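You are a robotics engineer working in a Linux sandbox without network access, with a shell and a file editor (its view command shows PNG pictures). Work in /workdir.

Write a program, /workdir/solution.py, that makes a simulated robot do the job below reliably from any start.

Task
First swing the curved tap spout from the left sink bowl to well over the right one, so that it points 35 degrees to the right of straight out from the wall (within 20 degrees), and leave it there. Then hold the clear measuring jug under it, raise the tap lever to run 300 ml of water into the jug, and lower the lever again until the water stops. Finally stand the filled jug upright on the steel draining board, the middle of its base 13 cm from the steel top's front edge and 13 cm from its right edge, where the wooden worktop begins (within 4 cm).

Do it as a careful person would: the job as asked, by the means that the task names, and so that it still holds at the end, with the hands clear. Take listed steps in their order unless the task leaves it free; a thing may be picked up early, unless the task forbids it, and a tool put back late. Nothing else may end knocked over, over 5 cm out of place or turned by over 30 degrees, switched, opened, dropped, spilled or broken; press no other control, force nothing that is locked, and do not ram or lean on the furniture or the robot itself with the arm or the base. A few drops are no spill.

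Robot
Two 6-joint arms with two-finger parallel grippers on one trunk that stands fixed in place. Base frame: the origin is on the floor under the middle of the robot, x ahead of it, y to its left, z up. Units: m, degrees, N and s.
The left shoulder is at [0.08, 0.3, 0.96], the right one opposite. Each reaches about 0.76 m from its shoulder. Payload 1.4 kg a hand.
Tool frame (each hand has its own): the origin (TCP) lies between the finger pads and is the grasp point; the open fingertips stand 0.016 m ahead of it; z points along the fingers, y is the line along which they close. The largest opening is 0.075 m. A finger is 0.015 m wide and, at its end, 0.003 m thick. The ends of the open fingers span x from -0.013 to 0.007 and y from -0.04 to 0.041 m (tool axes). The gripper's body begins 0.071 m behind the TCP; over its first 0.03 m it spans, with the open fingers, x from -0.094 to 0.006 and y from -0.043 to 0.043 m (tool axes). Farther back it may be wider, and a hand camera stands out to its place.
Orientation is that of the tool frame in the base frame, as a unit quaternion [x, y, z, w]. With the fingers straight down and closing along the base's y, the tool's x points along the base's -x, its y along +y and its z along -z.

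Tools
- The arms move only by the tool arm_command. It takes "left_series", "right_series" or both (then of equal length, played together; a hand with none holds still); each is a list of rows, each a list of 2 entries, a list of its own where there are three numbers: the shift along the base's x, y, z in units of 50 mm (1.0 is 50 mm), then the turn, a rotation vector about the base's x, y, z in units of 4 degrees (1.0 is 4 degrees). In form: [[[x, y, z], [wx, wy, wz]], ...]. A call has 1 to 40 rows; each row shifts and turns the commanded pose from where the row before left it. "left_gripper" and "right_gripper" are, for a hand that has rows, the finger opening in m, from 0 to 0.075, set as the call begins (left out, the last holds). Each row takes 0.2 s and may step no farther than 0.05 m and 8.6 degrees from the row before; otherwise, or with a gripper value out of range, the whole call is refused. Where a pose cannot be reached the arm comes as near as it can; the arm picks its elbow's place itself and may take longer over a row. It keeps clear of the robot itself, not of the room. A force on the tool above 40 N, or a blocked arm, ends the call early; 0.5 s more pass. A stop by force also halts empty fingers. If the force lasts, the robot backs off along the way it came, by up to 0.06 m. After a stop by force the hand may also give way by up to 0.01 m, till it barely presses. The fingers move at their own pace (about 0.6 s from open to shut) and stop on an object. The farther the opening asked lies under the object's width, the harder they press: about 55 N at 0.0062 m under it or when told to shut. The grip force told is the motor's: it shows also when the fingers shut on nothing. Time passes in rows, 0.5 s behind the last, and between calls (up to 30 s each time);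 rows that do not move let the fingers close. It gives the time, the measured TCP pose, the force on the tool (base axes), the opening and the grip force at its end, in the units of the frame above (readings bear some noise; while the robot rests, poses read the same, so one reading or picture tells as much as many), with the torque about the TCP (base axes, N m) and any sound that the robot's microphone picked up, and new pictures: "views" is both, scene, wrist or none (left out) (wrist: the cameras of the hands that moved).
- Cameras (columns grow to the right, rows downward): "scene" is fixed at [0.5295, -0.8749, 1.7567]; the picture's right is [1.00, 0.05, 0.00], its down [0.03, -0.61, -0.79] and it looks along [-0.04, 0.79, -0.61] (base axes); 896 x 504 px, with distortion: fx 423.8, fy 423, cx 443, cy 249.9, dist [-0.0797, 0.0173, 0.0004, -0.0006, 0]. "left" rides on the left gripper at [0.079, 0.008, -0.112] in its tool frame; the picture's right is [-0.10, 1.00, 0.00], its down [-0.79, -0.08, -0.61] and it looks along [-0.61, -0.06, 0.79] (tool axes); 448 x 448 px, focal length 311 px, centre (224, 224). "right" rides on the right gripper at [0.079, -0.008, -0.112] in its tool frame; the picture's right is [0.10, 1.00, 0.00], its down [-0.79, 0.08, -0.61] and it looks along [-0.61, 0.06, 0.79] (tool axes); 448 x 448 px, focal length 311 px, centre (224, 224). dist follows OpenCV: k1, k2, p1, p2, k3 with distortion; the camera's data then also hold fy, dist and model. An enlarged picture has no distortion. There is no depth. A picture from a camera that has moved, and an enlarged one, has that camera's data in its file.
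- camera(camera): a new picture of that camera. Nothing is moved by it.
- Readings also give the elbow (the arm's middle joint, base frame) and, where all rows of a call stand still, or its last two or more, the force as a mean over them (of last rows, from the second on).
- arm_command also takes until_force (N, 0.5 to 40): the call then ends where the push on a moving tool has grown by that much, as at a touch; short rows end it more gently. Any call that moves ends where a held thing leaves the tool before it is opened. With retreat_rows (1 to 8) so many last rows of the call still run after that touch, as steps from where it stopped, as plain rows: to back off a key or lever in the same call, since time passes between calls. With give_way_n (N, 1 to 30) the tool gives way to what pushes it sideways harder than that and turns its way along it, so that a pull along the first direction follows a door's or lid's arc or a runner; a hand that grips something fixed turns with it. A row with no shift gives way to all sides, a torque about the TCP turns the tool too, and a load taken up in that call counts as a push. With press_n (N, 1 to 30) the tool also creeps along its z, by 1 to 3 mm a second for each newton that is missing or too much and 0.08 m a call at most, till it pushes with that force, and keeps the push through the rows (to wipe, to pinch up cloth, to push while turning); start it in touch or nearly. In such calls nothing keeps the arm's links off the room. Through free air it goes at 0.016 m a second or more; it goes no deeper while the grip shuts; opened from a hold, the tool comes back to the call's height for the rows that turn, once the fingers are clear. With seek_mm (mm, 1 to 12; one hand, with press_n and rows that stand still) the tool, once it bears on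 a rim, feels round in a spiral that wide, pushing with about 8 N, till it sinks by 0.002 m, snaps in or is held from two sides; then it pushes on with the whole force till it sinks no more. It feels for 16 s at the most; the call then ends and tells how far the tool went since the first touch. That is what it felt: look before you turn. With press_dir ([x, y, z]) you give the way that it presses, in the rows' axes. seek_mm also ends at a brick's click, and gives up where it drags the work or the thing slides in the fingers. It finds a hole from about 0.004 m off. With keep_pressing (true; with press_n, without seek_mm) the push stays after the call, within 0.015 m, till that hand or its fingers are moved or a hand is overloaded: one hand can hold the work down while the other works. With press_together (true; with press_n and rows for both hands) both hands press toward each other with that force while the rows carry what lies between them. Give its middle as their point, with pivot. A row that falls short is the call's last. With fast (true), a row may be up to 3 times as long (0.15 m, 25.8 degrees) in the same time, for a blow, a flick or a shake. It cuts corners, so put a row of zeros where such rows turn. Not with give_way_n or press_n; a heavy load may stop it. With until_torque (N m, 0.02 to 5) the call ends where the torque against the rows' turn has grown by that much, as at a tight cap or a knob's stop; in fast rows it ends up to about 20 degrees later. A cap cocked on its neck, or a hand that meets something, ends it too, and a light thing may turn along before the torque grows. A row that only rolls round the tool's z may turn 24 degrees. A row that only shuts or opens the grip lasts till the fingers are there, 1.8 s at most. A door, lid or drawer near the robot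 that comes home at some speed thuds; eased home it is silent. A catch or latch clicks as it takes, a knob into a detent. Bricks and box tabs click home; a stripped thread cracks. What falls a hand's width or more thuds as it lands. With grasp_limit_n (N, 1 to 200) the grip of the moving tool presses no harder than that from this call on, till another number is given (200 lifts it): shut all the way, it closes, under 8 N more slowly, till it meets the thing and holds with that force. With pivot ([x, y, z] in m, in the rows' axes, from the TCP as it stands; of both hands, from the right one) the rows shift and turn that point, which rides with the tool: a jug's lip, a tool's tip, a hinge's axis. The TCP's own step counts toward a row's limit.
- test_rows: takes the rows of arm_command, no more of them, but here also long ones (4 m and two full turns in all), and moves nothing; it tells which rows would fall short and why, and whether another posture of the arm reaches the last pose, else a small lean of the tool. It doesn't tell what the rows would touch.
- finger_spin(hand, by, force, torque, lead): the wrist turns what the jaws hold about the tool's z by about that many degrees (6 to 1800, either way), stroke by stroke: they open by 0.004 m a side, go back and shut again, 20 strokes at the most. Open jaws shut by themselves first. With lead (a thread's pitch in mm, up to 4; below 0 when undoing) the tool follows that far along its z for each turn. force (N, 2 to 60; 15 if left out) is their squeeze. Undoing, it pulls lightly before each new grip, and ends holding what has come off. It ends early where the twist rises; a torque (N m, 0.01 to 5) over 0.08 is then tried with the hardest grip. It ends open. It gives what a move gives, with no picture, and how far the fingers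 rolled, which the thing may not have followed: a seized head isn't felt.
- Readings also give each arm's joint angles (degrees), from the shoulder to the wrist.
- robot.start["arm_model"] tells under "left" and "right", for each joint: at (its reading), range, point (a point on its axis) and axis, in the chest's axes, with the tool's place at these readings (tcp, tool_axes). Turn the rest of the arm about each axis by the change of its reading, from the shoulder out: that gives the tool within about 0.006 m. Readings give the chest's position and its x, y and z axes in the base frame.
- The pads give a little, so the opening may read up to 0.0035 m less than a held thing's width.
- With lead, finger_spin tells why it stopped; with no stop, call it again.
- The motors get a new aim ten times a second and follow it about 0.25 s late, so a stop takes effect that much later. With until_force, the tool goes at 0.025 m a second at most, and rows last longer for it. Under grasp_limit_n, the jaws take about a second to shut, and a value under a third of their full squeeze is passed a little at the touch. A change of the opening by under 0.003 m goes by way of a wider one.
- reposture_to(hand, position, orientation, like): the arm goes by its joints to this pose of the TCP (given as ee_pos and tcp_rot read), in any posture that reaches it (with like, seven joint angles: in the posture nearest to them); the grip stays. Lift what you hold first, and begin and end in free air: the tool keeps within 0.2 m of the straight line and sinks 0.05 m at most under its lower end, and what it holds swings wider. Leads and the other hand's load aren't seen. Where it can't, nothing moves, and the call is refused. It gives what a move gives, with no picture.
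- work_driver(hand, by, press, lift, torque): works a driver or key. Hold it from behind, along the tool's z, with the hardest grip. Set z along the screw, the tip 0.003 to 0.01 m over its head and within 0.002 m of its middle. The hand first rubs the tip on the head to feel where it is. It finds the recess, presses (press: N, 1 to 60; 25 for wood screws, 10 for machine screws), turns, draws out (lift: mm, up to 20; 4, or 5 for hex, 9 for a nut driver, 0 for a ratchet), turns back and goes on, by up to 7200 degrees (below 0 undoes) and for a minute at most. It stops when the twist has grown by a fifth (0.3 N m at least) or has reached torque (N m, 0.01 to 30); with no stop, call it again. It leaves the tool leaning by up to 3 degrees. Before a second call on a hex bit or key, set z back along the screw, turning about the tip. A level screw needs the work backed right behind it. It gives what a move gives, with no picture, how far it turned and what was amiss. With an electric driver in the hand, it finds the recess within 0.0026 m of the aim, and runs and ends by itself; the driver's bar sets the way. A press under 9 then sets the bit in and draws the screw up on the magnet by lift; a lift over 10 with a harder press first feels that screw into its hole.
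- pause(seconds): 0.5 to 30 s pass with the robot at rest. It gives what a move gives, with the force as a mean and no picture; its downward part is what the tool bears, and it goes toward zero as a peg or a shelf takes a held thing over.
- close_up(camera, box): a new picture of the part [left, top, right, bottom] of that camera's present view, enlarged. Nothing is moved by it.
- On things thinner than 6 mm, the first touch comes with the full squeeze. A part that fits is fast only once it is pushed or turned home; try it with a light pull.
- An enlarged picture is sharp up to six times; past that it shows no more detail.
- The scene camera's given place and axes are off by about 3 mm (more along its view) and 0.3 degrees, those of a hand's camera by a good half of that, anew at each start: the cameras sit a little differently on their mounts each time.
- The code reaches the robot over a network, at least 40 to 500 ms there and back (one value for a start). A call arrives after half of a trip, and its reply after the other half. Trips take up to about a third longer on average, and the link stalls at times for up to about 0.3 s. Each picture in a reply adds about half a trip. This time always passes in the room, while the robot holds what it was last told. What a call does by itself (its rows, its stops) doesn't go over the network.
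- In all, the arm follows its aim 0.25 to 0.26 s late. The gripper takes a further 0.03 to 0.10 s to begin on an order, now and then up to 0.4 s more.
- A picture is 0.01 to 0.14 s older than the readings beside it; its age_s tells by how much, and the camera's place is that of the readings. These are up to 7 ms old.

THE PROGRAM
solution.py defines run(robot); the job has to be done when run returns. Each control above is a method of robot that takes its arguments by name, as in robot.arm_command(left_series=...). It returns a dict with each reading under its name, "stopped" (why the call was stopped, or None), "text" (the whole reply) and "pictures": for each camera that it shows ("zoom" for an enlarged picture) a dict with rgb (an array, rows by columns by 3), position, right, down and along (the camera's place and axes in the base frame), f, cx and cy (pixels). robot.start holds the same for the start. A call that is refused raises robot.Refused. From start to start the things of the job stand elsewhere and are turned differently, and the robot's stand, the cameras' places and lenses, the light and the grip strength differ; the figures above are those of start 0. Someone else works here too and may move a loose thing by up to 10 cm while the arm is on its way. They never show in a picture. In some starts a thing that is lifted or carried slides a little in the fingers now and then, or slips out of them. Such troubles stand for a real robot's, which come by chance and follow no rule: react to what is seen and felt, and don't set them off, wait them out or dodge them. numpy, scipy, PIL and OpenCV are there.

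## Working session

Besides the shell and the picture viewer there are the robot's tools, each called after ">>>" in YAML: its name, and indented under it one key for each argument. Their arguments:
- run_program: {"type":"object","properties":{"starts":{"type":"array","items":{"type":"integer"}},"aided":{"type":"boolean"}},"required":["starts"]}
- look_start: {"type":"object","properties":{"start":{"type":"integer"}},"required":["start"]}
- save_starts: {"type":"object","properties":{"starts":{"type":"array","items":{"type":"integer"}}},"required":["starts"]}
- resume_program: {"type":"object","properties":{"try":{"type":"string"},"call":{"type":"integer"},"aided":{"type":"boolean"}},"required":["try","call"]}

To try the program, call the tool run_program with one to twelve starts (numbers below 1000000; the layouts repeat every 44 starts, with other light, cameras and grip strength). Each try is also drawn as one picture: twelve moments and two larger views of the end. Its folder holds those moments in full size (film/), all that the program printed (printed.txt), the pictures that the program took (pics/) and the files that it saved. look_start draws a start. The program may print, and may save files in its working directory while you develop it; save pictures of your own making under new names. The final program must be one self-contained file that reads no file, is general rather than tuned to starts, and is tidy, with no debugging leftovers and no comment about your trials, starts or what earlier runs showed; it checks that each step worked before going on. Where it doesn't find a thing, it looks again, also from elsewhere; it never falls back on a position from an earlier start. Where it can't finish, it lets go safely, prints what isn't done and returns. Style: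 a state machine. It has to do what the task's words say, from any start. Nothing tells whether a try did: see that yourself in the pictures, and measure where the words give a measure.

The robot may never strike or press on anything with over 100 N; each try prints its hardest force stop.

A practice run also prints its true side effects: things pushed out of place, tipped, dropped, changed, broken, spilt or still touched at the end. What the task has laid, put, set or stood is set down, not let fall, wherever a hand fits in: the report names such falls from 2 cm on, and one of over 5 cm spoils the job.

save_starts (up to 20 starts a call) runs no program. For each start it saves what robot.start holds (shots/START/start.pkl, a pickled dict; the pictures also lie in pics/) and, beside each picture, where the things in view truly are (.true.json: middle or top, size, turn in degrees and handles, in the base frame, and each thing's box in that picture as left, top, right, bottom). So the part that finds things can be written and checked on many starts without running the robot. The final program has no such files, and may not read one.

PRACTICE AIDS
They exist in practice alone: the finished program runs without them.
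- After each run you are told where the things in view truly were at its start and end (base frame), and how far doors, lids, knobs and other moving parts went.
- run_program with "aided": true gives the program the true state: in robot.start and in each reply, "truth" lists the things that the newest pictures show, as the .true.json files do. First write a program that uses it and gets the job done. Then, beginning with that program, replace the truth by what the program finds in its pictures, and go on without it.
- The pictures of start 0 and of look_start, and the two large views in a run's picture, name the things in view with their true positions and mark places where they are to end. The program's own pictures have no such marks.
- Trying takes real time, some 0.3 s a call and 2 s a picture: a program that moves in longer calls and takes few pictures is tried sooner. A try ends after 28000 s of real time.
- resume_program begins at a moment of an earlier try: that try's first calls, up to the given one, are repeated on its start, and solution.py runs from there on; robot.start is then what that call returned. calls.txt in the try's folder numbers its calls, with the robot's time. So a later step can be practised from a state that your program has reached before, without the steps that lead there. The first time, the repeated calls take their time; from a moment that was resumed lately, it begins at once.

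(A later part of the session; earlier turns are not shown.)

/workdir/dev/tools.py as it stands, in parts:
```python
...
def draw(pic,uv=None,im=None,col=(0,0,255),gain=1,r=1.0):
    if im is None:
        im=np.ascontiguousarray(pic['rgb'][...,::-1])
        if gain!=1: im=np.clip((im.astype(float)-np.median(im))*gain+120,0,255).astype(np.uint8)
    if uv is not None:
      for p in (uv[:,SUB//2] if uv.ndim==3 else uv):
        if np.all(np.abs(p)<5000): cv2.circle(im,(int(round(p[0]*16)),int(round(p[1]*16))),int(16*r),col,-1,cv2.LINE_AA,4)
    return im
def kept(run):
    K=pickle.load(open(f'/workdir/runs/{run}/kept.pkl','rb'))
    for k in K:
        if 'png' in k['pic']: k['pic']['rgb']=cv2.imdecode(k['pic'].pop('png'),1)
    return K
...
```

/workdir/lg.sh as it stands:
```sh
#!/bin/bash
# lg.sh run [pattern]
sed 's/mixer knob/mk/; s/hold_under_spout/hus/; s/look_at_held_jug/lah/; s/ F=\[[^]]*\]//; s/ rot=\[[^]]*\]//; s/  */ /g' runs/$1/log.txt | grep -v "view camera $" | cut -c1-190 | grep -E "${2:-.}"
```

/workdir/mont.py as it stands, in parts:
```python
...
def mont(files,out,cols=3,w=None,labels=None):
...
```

```bash
cd /workdir && cat t18.py t19.py t20.py t21.py t22.py t23.py mont.py geo.py
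```

```text
import sys; sys.path.insert(0,'dev')
from tools import *
from scipy.optimize import least_squares
def looks(run,side):
    K=kept(run); out=[]
    for k,k2 in zip(K,K[1:]):
        if k['cam']==side and 'look/' in k['tag'] and not np.allclose(k['arms'][side][1],k2['arms'][side][1]):
            a=arm_of(k); a.mount,a.offsets=k2['arms'][side]; out.append((a.read_joints,a.pose,k['tag'],a.mount+tap_of(k)-MOUNT[side],a.offsets,k['held'] is not None,k['volume']))
    return out,MOUNT[side]-tap_of(K[0])
if __name__=='__main__':
  for run in sys.argv[1:]:
    for side in 'left','right':
        L,m=looks(run,side)
        def res(x,L=L): 
            r=[]
            for q,P,*_ in L:
                Q=chain(q+x[:6])[0].shifted(m+x[6:9]/1000); r+=[*((P.p-Q.p)*1000),*turn_between(Q,P)]
            return np.array(r)
        s=least_squares(lambda x:np.r_[(res(x).reshape(-1,6)/[3,3,3,.4,.4,.4]).ravel(),x/([4]*6+[4]*3)],np.zeros(9),loss='soft_l1')
        print(run,side,s.x.round(1))
        for l,r in list(zip(L,res(s.x).reshape(-1,6)))[:12]: print('  ',l[2][:22].ljust(22),l[0].round(),'res',r.round(1),'| seq',(l[3]*1000).round(),l[4].round(1))
from t18 import *
L,m=looks('016_start1','left'); L=[l for l in L if 'leave' not in l[2]][:8]
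K=kept('015_start1'); F=Fake(K[0]); o=tap_of(K[0]); a=Arm(F,'left',o); a.offsets=np.array([0.2,0.5,-0.7,-8,-.8,-4]); a.mount=m+[-0.037,0,0]
for k in K:
    if k['tag'][0]=='L':
        F.set(k); v=a.view(); M,q=find_kitchen(v,a.pose.p,0.01,2,2); L.append((a.read_joints,M.inverse()@a.pose,k['tag']+' %.2f'%q))
pickle.dump((L,m),open('dev/k19.pkl','wb'))
from t18 import *
L,m=pickle.load(open('dev/k19.pkl','rb'))
def grav(q):
    P,J=chain(q); lean=np.radians([q[1],q[1]+q[2]-13.74,q[1]+q[2]+q[3]]); s=np.sin(lean)
    return np.array([s[0]*1.0+s[1]*.6+s[2]*.3,s[1]*.6+s[2]*.3,s[2]])
def model(x,q):
    g=grav(q); qq=q+x[:6]+np.r_[0,g*x[15:18],0,0]+q*x[18:24]/100
    return chain(qq)[0].shifted(m+x[6:9]/1000)@Pose(x[9:12]/1000,rotation(x[12:15]))
for name,pr in dict(joint=[6]*6+[1]*3+[.01]*15,mount=[6]*6+[30]*3+[.01]*15,tool=[6]*6+[1]*3+[30]*3+[5]*3+[.01]*9,flex=[6]*6+[1]*3+[.01]*6+[3]*3+[.01]*6,scale=[6]*6+[1]*3+[.01]*9+[5]*6).items():
    def res(x): return np.array([np.r_[(P.p-model(x,q).p)*1000,turn_between(model(x,q),P)] for q,P,*_ in L])
    s=least_squares(lambda x:np.r_[(res(x)/[3,3,3,.4,.4,.4]).ravel(),x/pr],np.zeros(24))
    print(name,round(s.cost,1),s.x.round(1),np.sqrt((res(s.x)**2).mean(0)).round(1))
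for (q,P,t,*_) in L: Q=chain(q)[0].shifted(m); print(t[:20],q.round(),((P.p-Q.p)*1000).round(),turn_between(Q,P).round(1))
from t18 import *
K=kept('016_start1')
for k in K[1:40:3]:
    if k['cam'] in('left','right'):
        a=arm_of(k); print(k['cam'],a.read_joints.round(1),k['read'][k['cam']+'_joint angles'],k['read'][k['cam']+'_elbow'])
from geo import shot
for run in '016_start1','016_start7','016_start10','016_start15':
  s,T=shot(int(run.split('start')[1]))
  for side in 'left','right':
    L,m=looks(run,side); L=[l for l in L if 'leave_lever' not in l[2] and l[6]==0][:10]
    def res(x): return np.array([np.r_[(P.p-chain(q+x[:6])[0].p-m)*1000-x[6:9],turn_between(chain(q+x[:6])[0],P)] for q,P,*_ in L])
    r=least_squares(lambda x:np.r_[(res(x)/[3,3,3,.4,.4,.4]).ravel(),x/([3]*6+[30]*3)],np.zeros(9),loss='soft_l1')
    q0=joints_for(Pose(np.array(s[side+'_ee_pos'])-MOUNT[side],Rotation.from_quat(s[side+'_tcp_rot']).as_matrix()))
    print(run,side,len(L),r.x.round(1),'at start pose',(1000*(chain(q0+r.x[:6])[0].p-chain(q0)[0].p)+r.x[6:]).round(),np.sqrt((res(r.x)**2).mean(0)).round(1))
import sys; sys.path.insert(0,'dev')
from jugm import *
def views(run):
    out=[]; K=kept(run)
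    for k,k2 in zip(K,K[1:]+K[-1:]):
        t=k['tag']; water=k['volume']>0 or (out and out[-1]['water']) or ('water' in t and sum('water' in o['tag'] for o in out)>=2)
        if k['cam']=='scene' and k['zoom'] and 'seek' in t: v=View(k['pic'],k['to_sink']); J=jug_of(k); kind='stand'
        elif k['cam']=='right' and not t.startswith('place'):
            a=arm_of(k); a.mount,a.offsets=k2['arms']['right']; v=a.view()
            if k['held'] is None: J=jug_of(k); kind='stand'
            else: J=a.pose@(k2['held'] or k['held']); kind='held'
        else: continue
        out.append(dict(run=run,tag=t,pic=k['pic'],cam=v.camera,hidden=v.hidden,J=J,kind=kind,water=bool(water),zoom=k['zoom'],up=k['cam']))
    return out
if __name__=='__main__':
    V=sum((views(f'016_start{i}') for i in(1,7,10,15)),[]); pickle.dump(V,open('dev/v22.pkl','wb')); print(len(V),sum(v['water'] for v in V))
    # unproject red marks
    ims=[]
    for d in V:
        if d['kind']=='stand' and d['up']=='right' and 'inspect' in d['tag']:
            v=View(d['pic'],NO_CHANGE); v.camera=d['cam']; v.hidden=d['hidden']; J,q=fit_standing_jug(v,d['J'])
            A,Z=np.meshgrid(np.radians(np.arange(-180,180,.6)),np.arange(.15,0,-.0005)); r=rad(JP,Z)
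            im=sample(d['pic']['rgb'],v.pixels(J.place(np.dstack([r*np.cos(A),r*np.sin(A),Z]))))[...,::-1]; ims.append(np.clip((im-np.median(im))*2.5+128,0,255).astype(np.uint8))
    mont(ims,'v/a.png',3)
import sys; sys.path.insert(0,'dev')
from jugm import *
V=[d for d in pickle.load(open('dev/v22.pkl','rb'))]
V=[d for i,d in enumerate(V) if not(d['water'] and i%3)]
KEYS=list(JP)
def view(d):
    v=View(d['pic'],NO_CHANGE); v.camera=d['cam']; v.hidden=d['hidden']; return v
def lin(args):
    i,x,m,refit=args; d=V[i]; v=view(d); J=d['J']; c=J.p+0.07*UP if d['kind']=='held' else J.p
    sp=np.array([.002,.002,.0012,.4,.4,1.0]) if d['kind']=='stand' else np.array([.004]*3+[2.]*3)
    def P(x,m):
        A=nudge(x,c)@J; return A.place(shape(m,A.inverse().place(v.camera.p)))
    keep=v.near(P(x,m),0)
    if d['kind']=='held' or v.camera.p[2]<1.05: keep&=NAMES!='contact'
    if d['water']: keep&=NAMES!='floor'
    at=lambda x,m=m:v.pixels(P(x,m)[keep])
    if refit: x,_=fit(v,at,x,sp,(14,5),np.zeros(6),tries=600)
    uv=at(x); n=normals(uv)[:,2]; R=RR+(2 if d['zoom'] else 0); E=edge_profiles(v,uv,12,1.0); sh=v.shows(uv)[:,2]; e0=E[:,12]; E=E[:,12-R-1:12+R+2]
    k=1+np.argmax(E[:,1:-1],1); r=np.arange(len(E)); a,b,cc=E[r,k-1],E[r,k],E[r,k+1]; ok=(b>0.05)&(b>=a)&(b>=cc)
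    dd=k-R-1+0.5*(a-cc)/np.minimum(a-2*b+cc,-1e-6)
    Jx=np.array([((at(x+e)-uv)[:,2]*n).sum(-1)*100 for e in np.diag(sp/100)]).T
    Jm=np.array([((at(x,{**m,key:m[key]+STEP[key]*.02})-uv)[:,2]*n).sum(-1)*50 for key in KEYS]).T
    ok&=np.abs(Jx).max(1)<100
    return x,(e0[sh],NAMES[keep][sh]),sp,dd[ok],Jx[ok],Jm[ok],b[ok],uv
RR=int(sys.argv[2]) if len(sys.argv)>2 else 2
if __name__=='__main__':
  m={**JP,'a0':-113,'a1':-95,'a2':-102,**{f'k{i+1}':z for i,z in enumerate([.022,.038,.0535,.0685,.083,.0965,.11,.123])}}; X=[np.zeros(6)]*len(V)
  if os.path.exists('dev/k23.pkl'): X,m=pickle.load(open('dev/k23.pkl','rb'))
  with Pool(2) as pool:
    for it in range(int(sys.argv[1])):
        res=pool.map(lin,[(i,X[i],m,it%2==0) for i in range(len(V))]); dm=np.zeros(len(KEYS)); dx=[np.zeros(6) for r in res]
        for _ in range(6):
            H=np.eye(len(KEYS))/1.0**2; g=np.zeros(len(KEYS)); keepers=[]
            for (x,q,sp,d,Jx,Jm,b,uv),e in zip(res,dx):
                w=b/(1+((d-Jx@e-Jm@dm)/(0.4*RR))**2)
                A=np.linalg.inv(Jx.T*w@Jx+np.eye(6)); B=Jx.T*w@Jm; u=Jx.T*w@d-x/sp
                H+=Jm.T*w@Jm-B.T@A@B; g+=Jm.T*w@d-B.T@A@u; keepers.append((A,B,u))
            dm=np.linalg.solve(H,g); dx=[A@(u-B@dm) for A,B,u in keepers]
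        X=[r[0]+e*r[2] for r,e in zip(res,dx)]
        for key,d in zip(KEYS,dm): m[key]+=d*STEP[key]
        pickle.dump((X,m),open('dev/k23.pkl','wb'))
        out=''
        for kind in 'stand','held':
            e=np.concatenate([r[1][0] for r,d in zip(res,V) if d['kind']==kind]); nm=np.concatenate([r[1][1] for r,d in zip(res,V) if d['kind']==kind])
            out+=f' {kind} %.3f '%e.mean()+' '.join(f'{k[:3]} {e[nm==k].mean():.2f}' for k in dict.fromkeys(nm))
        print(it,out,flush=True)
    print({k:round(float(m[k]),4) for k in KEYS}); print(np.mean([x for x,d in zip(X,V) if d['kind']=='stand'],0).round(4))
    ims=[]
    for i in [i for i,d in enumerate(V) if d['zoom'] and d['kind']=='held' and not d['water']][:2]:
        ims.append(draw(None,res[i][-1]*2+.5,cv2.resize(draw(V[i]['pic'],gain=2.5),None,fx=2,fy=2,interpolation=cv2.INTER_CUBIC),r=1.8))
    mont(ims,'v/a.png',2)
import sys,cv2,numpy as np
def mont(files,out,cols=3,w=None,labels=None):
    ims=[cv2.imread(f) if isinstance(f,str) else f for f in files]
    if w: ims=[cv2.resize(i,(w,int(i.shape[0]*w/i.shape[1])),interpolation=cv2.INTER_AREA if w<i.shape[1] else cv2.INTER_CUBIC) for i in ims]
    H=max(i.shape[0] for i in ims);W=max(i.shape[1] for i in ims)
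    rows=(len(ims)+cols-1)//cols
    M=np.zeros((rows*H,cols*W,3),np.uint8)
    for k,i in enumerate(ims):
        r,c=divmod(k,cols);M[r*H:r*H+i.shape[0],c*W:c*W+i.shape[1]]=i
        l=labels[k] if labels else (files[k].split('/')[-1] if isinstance(files[k],str) else '')
        cv2.putText(M,str(l),(c*W+4,r*H+16),0,0.5,(0,0,0),3);cv2.putText(M,str(l),(c*W+4,r*H+16),0,0.5,(0,255,255),1)
    cv2.imwrite(out,M)
if __name__=='__main__':
    mont(sys.argv[4:],sys.argv[1],int(sys.argv[2]),int(sys.argv[3]) or None)
import numpy as np, cv2, pickle, json, glob, os
def project(cam,P):
    d=np.asarray(P,float)-cam['position']
    z=d@cam['along']; x=(d@cam['right'])/z; y=(d@cam['down'])/z
    if cam.get('dist') is not None:
        k1,k2,p1,p2,k3=cam['dist']; r=x*x+y*y; k=1+r*(k1+r*(k2+r*k3))
        x,y=x*k+2*p1*x*y+p2*(r+2*x*x), y*k+p1*(r+2*y*y)+2*p2*x*y
    return np.stack([cam['cx']+cam['f']*x, cam['cy']+cam.get('fy',cam['f'])*y],-1)
def ray(cam,uv):
    uv=np.asarray(uv,float)
    x=(uv[...,0]-cam['cx'])/cam['f']; y=(uv[...,1]-cam['cy'])/cam.get('fy',cam['f'])
    if cam.get('dist') is not None:
        k1,k2,p1,p2,k3=cam['dist']; x0,y0=x,y
        for _ in range(10):
            r=x*x+y*y; k=1+r*(k1+r*(k2+r*k3))
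    d=x[...,None]*cam['right']+y[...,None]*cam['down']+cam['along']
    return d/np.linalg.norm(d,axis=-1,keepdims=True)
def shot(i):
    s=pickle.load(open(f'/workdir/shots/{i}/start.pkl','rb'))
    T={x['name']:x for x in json.load(open(f'/workdir/shots/{i}/pics/000_scene.true.json'))['things']}
    return s,T
def loadpic(p):
    c=json.load(open(p[:-4]+'.json'))
    for k in('position','right','down','along','dist'):
        if k in c: c[k]=np.array(c[k],float)
    c['rgb']=cv2.imread(p)[...,::-1].copy()
    return c
def rectify(cam,xs,ys,z):
    X,Y=np.meshgrid(xs,ys,indexing='ij')
    P=np.stack([X,Y,np.full_like(X,z)],-1)
    uv=project(cam,P).astype(np.float32)-0.5
    im=cv2.remap(cam['rgb'],uv[...,0],uv[...,1],cv2.INTER_LINEAR)
    h,w=cam['rgb'].shape[:2]
    ok=(uv[...,0]>=0)&(uv[...,0]<w-1)&(uv[...,1]>=0)&(uv[...,1]<h-1)&((P-cam['position'])@cam['along']>0.05)
    return im,ok
```

```bash
cd /workdir && ./lg.sh 016_start7 | head -170; ls runs/016_start7 runs/016_start7/film; cat runs/016_start7/printed.txt
```

```text
#1 locate_sink camera TRUE jug [-0.323 -0.522] yaw -150.0 tilt 0 foot 0.897 spout -45.0
 > sink 0.28 [0.784 0.134 0.005]
#2 t=5.3 place_hands/swing l at=[-0.397 0.126 1.153] err=[ 1 2 -3] gap=0.0752 
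#3 place_hands/look/view camera TRUE jug [-0.323 -0.522] yaw -150.0 tilt 0 foot 0.897 spout -45.0 lever 0.0
 > look left 0.19 [-10. 3. -3.] [-2.2 0.8 1. ]
#4 t=17.1 place_hands/swing r at=[-0.415 -0.326 1.153] err=[-3 0 -2] gap=0.0752 
#5 place_hands/look/view camera TRUE jug [-0.323 -0.522] yaw -150.0 tilt 0 foot 0.897 spout -45.0 lever 0.0
 > look right 0.25 [-4. 2. -3.] [-0.7 1.5 1.8]
#6 t=27.6 check_spout/swing l at=[-0.303 0.072 1.153] err=[-1 1 3] gap=0.0752 
#7 check_spout/look/view camera TRUE jug [-0.323 -0.522] yaw -150.0 tilt 0 foot 0.897 spout -45.0 lever 0.0 mk 0.0
 > look left 0.3 [ 2. -4. 1.] [-0.1 0.7 0. ]
 > spout -44.0 0.2
#8 t=30.6 swing_spout/glide l at=[-0.185 0.124 1.158] err=[-2 -2 -4] gap=0.0752 
#9 swing_spout/look/view camera TRUE jug [-0.323 -0.522] yaw -150.0 tilt 0 foot 0.897 spout -45.0 lever 0.0 mk 0.0
 > look left 0.32 [ 1. 2. -2.] [ 0.1 0.2 -0.5]
#10 t=32.8 swing_spout/glide l at=[-0.101 0.103 1.182] err=[-3 2 5] gap=0.0752 
#11 t=34.0 swing_spout/glide l at=[-0.103 0.076 1.177] err=[ 2 0 -1] gap=0.0752 
#12 t=42.3 swing_spout l at=[-0.104 -0.115 1.183] err=[0 9 5] gap=0.0752 
#13 t=43.7 swing_spout/glide l at=[-0.11 -0.089 1.171] err=[ 2 -3 -7] gap=0.0752 
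#14 t=45.8 swing_spout/glide l at=[-0.209 -0.081 1.155] err=[ 2 0 -5] gap=0.0752 
#15 t=48.2 check_spout/swing l at=[-0.3 0.071 1.153] err=[2 0 3] gap=0.0752 
#16 check_spout/look/view camera TRUE jug [-0.323 -0.522] yaw -150.0 tilt 0 foot 0.897 spout 39.1 lever 0.0 mk 0.0
 > look left 0.3 [-1. -2. 2.] [-0. -0.1 0.2]
 > spout 40.8 0.23
#17 t=50.9 seek_jug/swing r at=[-0.472 -0.22 1.155] err=[ 0 -1 -3] gap=0.0752 
#18 seek_jug/scene_view close_up TRUE jug [-0.323 -0.522] yaw -150.0 tilt 0 foot 0.897 spout 39.1 lever 0.0 mk 0.0
 > scene jug 0.19 [-0.322 -0.522 0.896] -151
#19 t=57.2 inspect_jug/swing r at=[-0.458 -0.493 1.131] err=[ 1 -2 1] gap=0.0752 
#20 inspect_jug/look/view camera TRUE jug [-0.323 -0.522] yaw -150.0 tilt 0 foot 0.897 spout 39.1 lever 0.0 mk 0.0
 > look right 0.32 [-2. 6. -0.] [ 0.2 -0.6 -0.4]
 > wrist jug 0.16 [-0.321 -0.521 0.896] -147
 > turn -15 [-0.27 -0.53 0.897] -163 dip 50
#21 t=63.3 turn_jug/swing r at=[-0.351 -0.468 1.099] err=[-3 1 1] gap=0.055 
#22 turn_jug/jug_in_place/look/view camera TRUE jug [-0.323 -0.522] yaw -150.0 tilt 0 foot 0.897 spout 39.1 lever 0.0 mk 0.0
 > look right 0.27 [-0. -5. 1.] [ 0.5 -0.3 0. ]
 > in place 0.21 [-0.321 -0.52 0.896] -149
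#23 t=65.2 turn_jug/glide r at=[-0.349 -0.468 1.068] err=[-1 0 -1] gap=0.055 
#24 t=66.9 turn_jug/glide r at=[-0.349 -0.468 1.028] err=[-1 0 -1] gap=0.055 
#25 t=68.5 turn_jug/set_grip r at=[-0.348 -0.469 1.028] err=[-1 0 -1] gap=0.0052 
#26 t=70.0 turn_jug/glide r at=[-0.351 -0.468 1.044] err=[-7 1 -7] gap=0.0048 
#27 t=71.7 turn_jug r at=[-0.291 -0.475 1.043] err=[-10 0 -10] gap=0.0048 
#28 t=73.3 turn_jug/glide r at=[-0.283 -0.475 1.03 ] err=[-1 -1 0] gap=0.0048 
#29 t=74.8 turn_jug/set_grip r at=[-0.283 -0.475 1.03 ] err=[-1 -1 0] gap=0.0449 
#30 t=77.0 turn_jug/glide r at=[-0.285 -0.476 1.113] err=[-2 -1 3] gap=0.0449 
#31 t=79.3 turn_jug/set_grip r at=[-0.285 -0.476 1.113] err=[-2 -1 3] gap=0.0748 
#32 t=81.2 inspect_jug/swing r at=[-0.404 -0.499 1.131] err=[3 1 1] gap=0.0748 
#33 inspect_jug/look/view camera TRUE jug [-0.273 -0.533] yaw -164.0 tilt 0 foot 0.897 spout 39.1 lever 0.0 mk 0.0
 > look right 0.31 [ 1. 2. -1.] [-0.1 0.3 0.2]
 > wrist jug 0.17 [-0.27 -0.532 0.896] -164
#34 t=87.0 take_jug/swing r at=[-0.4 -0.57 1.109] err=[ 0 0 -1] gap=0.0748 
#35 t=89.2 take_jug/glide r at=[-0.4 -0.57 0.985] err=[ 0 -1 5] gap=0.0748 
#36 take_jug/jug_in_place/look/view camera TRUE jug [-0.273 -0.533] yaw -164.0 tilt 0 foot 0.897 spout 39.1 lever 0.0 mk 0.0
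 > look right 0.21 [-0. -2. 2.] [ 0.1 -0.7 -0.5]
 > in place 0.16 [-0.27 -0.532 0.896] -165
#37 t=91.0 take_jug/glide r at=[-0.391 -0.566 0.983] err=[ 0 -1 4] gap=0.0748 
#38 t=93.2 take_jug/glide r at=[-0.339 -0.548 0.977] err=[-5 1 -3] gap=0.0748 
#39 t=94.2 take_jug/settle r at=[-0.332 -0.549 0.982] err=[-3 2 -1] gap=0.0748 
#40 t=95.9 take_jug/set_grip r at=[-0.33 -0.55 0.983] err=[-2 1 1] gap=0.0183 
#41 take_jug/lah/look/view camera TRUE jug [-0.265 -0.536] yaw -165.0 tilt 0 foot 0.897 spout 39.1 lever 0.0 mk 0.0
 > look right 0.22 [ 0. -3. -1.] [-0.2 0.3 -0. ]
 > held 0.13 [68. 3. 89.] [ 0.2 -1.1 3.3]
#42 t=98.8 take_jug/carry/glide r at=[-0.329 -0.549 1.004] err=[ -4 1 -20] gap=0.0183 
#43 hus/lah/look/view camera TRUE jug [-0.265 -0.533] yaw -165.0 tilt 4 foot 0.907 spout 39.1 lever 0.0 mk 0.0
 > look right 0.21 [-0. 0. -1.] [ 0. 0.2 -0. ]
 > held 0.11 [68. 3. 88.] [ 0.1 -1. 3.5]
#44 t=105.9 hus/carry/glide r at=[-0.237 -0.17 1.012] err=[ -7 -5 -17] gap=0.0183 
#45 hus/lah/look/view camera TRUE jug [-0.178 -0.138] yaw -148.0 tilt 4 foot 0.912 spout 39.1 lever 0.0 mk 0.0
 > look right 0.2 [ 2. -4. -0.] [-1.9 0.7 0.5]
 > held 0.13 [66. 6. 89.] [-0.3 -1.5 5.8]
#46 t=109.1 hus/carry/glide r at=[-0.175 -0.141 0.983] err=[ -9 -2 -18] gap=0.0183 
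#47 t=110.2 hus/settle r at=[-0.169 -0.142 0.982] err=[-10 -3 -20] gap=0.0183 
#48 hus/lah/look/view camera TRUE jug [-0.114 -0.1 ] yaw -146.0 tilt 3 foot 0.886 spout 39.1 lever 0.0 mk 0.0
 > look right 0.2 [-2. 4. -3.] [ 0.1 -0.4 0.1]
 > held 0.15 [67. 7. 89.] [ 0.2 -0.8 7.4]
 > under [-3. 2. -6.] 0.0042390271103577674
#49 t=112.6 grip_lever/swing l at=[-0.234 0.093 1.105] err=[-2 -1 1] gap=0.0498 
#50 t=114.5 grip_lever/glide l at=[-0.157 0.083 1.059] err=[-4 1 -2] gap=0.0498 
#51 grip_lever/look/view camera TRUE jug [-0.114 -0.1 ] yaw -146.0 tilt 3 foot 0.886 spout 39.1 lever 0.0 mk 0.0
 > look left 0.3 [-0. 1. -5.] [ 0.1 -0. -0. ]
#52 t=116.8 grip_lever/glide l at=[-0.068 0.07 1.033] err=[-4 1 5] gap=0.0498 
#53 grip_lever/look/view camera TRUE jug [-0.113 -0.101] yaw -146.0 tilt 3 foot 0.887 spout 39.1 lever 0.0 mk 0.0
 > look left 0.26 [ 1. -0. -0.] [ 0. 0.4 -0. ]
#54 t=119.7 grip_lever/glide l at=[0.004 0.058 1.024] err=[-1 0 8] gap=0.0498 
#55 t=120.7 grip_lever/settle l at=[0.006 0.057 1.016] err=[0 0 8] gap=0.0498 
#56 t=122.3 grip_lever/set_grip l at=[0.006 0.058 1.016] err=[0 0 8] gap=0.0086 
#57 fill/water_view/view camera TRUE jug [-0.113 -0.101] yaw -146.0 tilt 3 foot 0.887 spout 39.1 lever 0.1 mk -0.0
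#58 fill/water_view/view close_up TRUE jug [-0.113 -0.101] yaw -146.0 tilt 3 foot 0.887 spout 39.1 lever 0.1 mk -0.0
#59 t=125.9 fill/run_water l at=[0.006 0.056 1.016] err=[0 1 8] gap=0.0086 
#60 fill pause 
#61 fill/water_view/view camera TRUE jug [-0.113 -0.101] yaw -146.0 tilt 3 foot 0.886 spout 39.1 lever -0.0 mk -0.4
#62 fill/water_view/view close_up TRUE jug [-0.113 -0.101] yaw -146.0 tilt 3 foot 0.886 spout 39.1 lever -0.0 mk -0.4
#63 t=131.3 fill/run_water l at=[0.007 0.057 1.016] err=[1 2 8] gap=0.0086 
#64 fill pause 
#65 fill/water_view/view camera TRUE jug [-0.113 -0.101] yaw -146.0 tilt 3 foot 0.886 spout 39.1 lever -0.0 mk -0.8
#66 fill/water_view/view close_up TRUE jug [-0.113 -0.101] yaw -146.0 tilt 3 foot 0.886 spout 39.1 lever -0.0 mk -0.8
#67 t=136.6 fill/run_water l at=[0.007 0.056 1.016] err=[1 1 8] gap=0.0087 
#68 fill pause 
#69 fill/water_view/view camera TRUE jug [-0.114 -0.102] yaw -146.0 tilt 3 foot 0.88 spout 39.1 lever -0.0 mk -0.9
#70 fill/water_view/view close_up TRUE jug [-0.114 -0.102] yaw -146.0 tilt 3 foot 0.88 spout 39.1 lever -0.0 mk -0.9
#71 t=141.2 fill/run_water l at=[0.006 0.056 1.016] err=[0 1 8] gap=0.0084 
#72 fill pause 
#73 fill/water_view/view camera TRUE jug [-0.116 -0.103] yaw -146.0 tilt 4 foot 0.876 spout 39.1 lever -0.0 mk -0.3
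#74 fill/water_view/view close_up TRUE jug [-0.116 -0.103] yaw -146.0 tilt 4 foot 0.876 spout 39.1 lever -0.0 mk -0.3
#75 t=145.9 fill/run_water l at=[0.006 0.057 1.015] err=[0 2 8] gap=0.0084 
#76 fill pause 
#77 fill/water_view/view camera TRUE jug [-0.116 -0.104] yaw -146.0 tilt 4 foot 0.873 spout 39.1 lever -0.0 mk -0.1
#78 fill/water_view/view close_up TRUE jug [-0.116 -0.104] yaw -146.0 tilt 4 foot 0.873 spout 39.1 lever -0.0 mk -0.1
#79 t=150.1 fill/run_water l at=[0.007 0.056 1.016] err=[0 1 8] gap=0.0084 
#80 fill pause 
#81 fill/water_view/view camera TRUE jug [-0.117 -0.104] yaw -146.0 tilt 5 foot 0.871 spout 39.1 lever -0.0 mk -0.4
#82 fill/water_view/view close_up TRUE jug [-0.117 -0.104] yaw -146.0 tilt 5 foot 0.871 spout 39.1 lever -0.0 mk -0.4
#83 t=153.6 leave_lever/set_grip l at=[0.006 0.057 1.014] err=[0 2 6] gap=0.0499 
#84 t=156.4 leave_lever/glide l at=[-0.064 0.067 1.018] err=[ 0 -1 -10] gap=0.0499 
#85 leave_lever/look/view camera TRUE jug [-0.117 -0.104] yaw -146.0 tilt 5 foot 0.869 spout 39.1 lever -0.0 mk -0.4
 > look left 0.24 [-0. -1. 2.] [ 0.1 0.2 -0. ]
#86 t=159.8 leave_lever/glide l at=[-0.228 0.094 1.105] err=[4 0 0] gap=0.0499 
#87 t=162.8 leave_lever/swing l at=[-0.398 0.228 1.153] err=[ 3 0 -3] gap=0.0499 
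#88 leave_spout/lah/look/view camera TRUE jug [-0.117 -0.105] yaw -146.0 tilt 5 foot 0.868 spout 39.1 lever -0.0 mk -0.4
 > look right 0.21 [ 5. -2. -1.] [0.1 0.4 0.3]
 > held 0.12 [65. 7. 89.] [ 0.9 -1.6 7.5]
#89 t=169.1 leave_spout/carry/glide r at=[-0.232 -0.171 1.005] err=[ -8 -6 -49] gap=0.0187 
#90 t=170.1 leave_spout/settle r at=[-0.233 -0.17 1.008] err=[-11 -6 -56] gap=0.0187 
#91 stand_jug/lah/look/view camera TRUE jug [-0.182 -0.131] yaw -144.0 tilt 4 foot 0.91 spout 39.1 lever -0.0 mk -0.4
 > look right 0.18 [-2. -2. -1.] [-0.4 0.2 -0.3]
 > held 0.13 [65. 7. 86.] [ 0.6 -2.9 6.8]
#92 t=180.6 stand_jug/carry/glide r at=[-0.425 -0.557 1.008] err=[-11 3 -25] gap=0.0187 
#93 stand_jug/lah/look/view camera TRUE jug [-0.36 -0.539] yaw -166.0 tilt 4 foot 0.912 spout 39.1 lever -0.0 mk -0.4
 > look right 0.22 [1. 0. 2.] [ 0.4 -1. -0.2]
 > held 0.13 [64. 8. 83.] [1.2 0.6 7.1]
#94 t=182.8 stand_jug/carry/glide r at=[-0.421 -0.559 0.996] err=[ -9 2 -21] gap=0.0187 
#95 t=185.7 stand_jug/carry/glide r at=[-0.419 -0.56 0.983] err=[-1 3 3] gap=0.0187 
#96 t=187.3 let_go/set_grip r at=[-0.418 -0.562 0.982] err=[0 2 2] gap=0.0754 
#97 t=189.8 let_go/glide r at=[-0.489 -0.572 0.976] err=[-2 1 -4] gap=0.0754 
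#98 let_go/jug_in_place/look/view camera TRUE jug [-0.354 -0.542] yaw -166.0 tilt 0 foot 0.897 spout 39.1 lever -0.0 mk -0.4
 > look right 0.22 [-3. 5. -1.] [ 0.1 -0.2 0. ]
 > in place 0.16 [-0.353 -0.539 0.899] -175
#99 t=192.9 let_go/glide r at=[-0.487 -0.574 1.108] err=[ 0 -1 -2] gap=0.0754 
#100 t=197.4 check_jug/swing r at=[-0.47 -0.216 1.158] err=[-1 -1 0] gap=0.0754 
#101 check_jug/scene_view close_up TRUE jug [-0.354 -0.542] yaw -166.0 tilt 0 foot 0.897 spout 39.1 lever -0.0 mk -0.4
 > final [0.00215061 0.00850415 0.00169743]
real 405 cpu 44
runs/016_start7:
calls.txt
film
film.png
kept.pkl
log.txt
pics
printed.txt
solution.py

runs/016_start7/film:
00_0s.png
01_5s.png
02_33s.png
03_48s.png
04_63s.png
05_81s.png
06_93s.png
07_113s.png
08_128s.png
09_146s.png
10_181s.png
11_198s.png
```

```bash
cd /workdir && cat > t24.py <<'EOF'
import sys; sys.path.insert(0,'dev')
from tools import *
ims=[]
for run in '016_start7','016_start10','016_start15':
    K=[k for k in kept(run) if k['zoom'] and 'water' in k['tag']]
    print(run,len(K),K[0]['pic']['rgb'].shape,K[0]['pic']['f'])
    for i in 0,2,6: ims.append(draw(K[i]['pic'],gain=2.0))
mont(ims,'v/a.png',3)
EOF
python3 t24.py
```

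```text
016_start7 7 (448, 448, 3) 587.9
016_start10 7 (448, 448, 3) 557.3
016_start15 7 (448, 448, 3) 587.9
```

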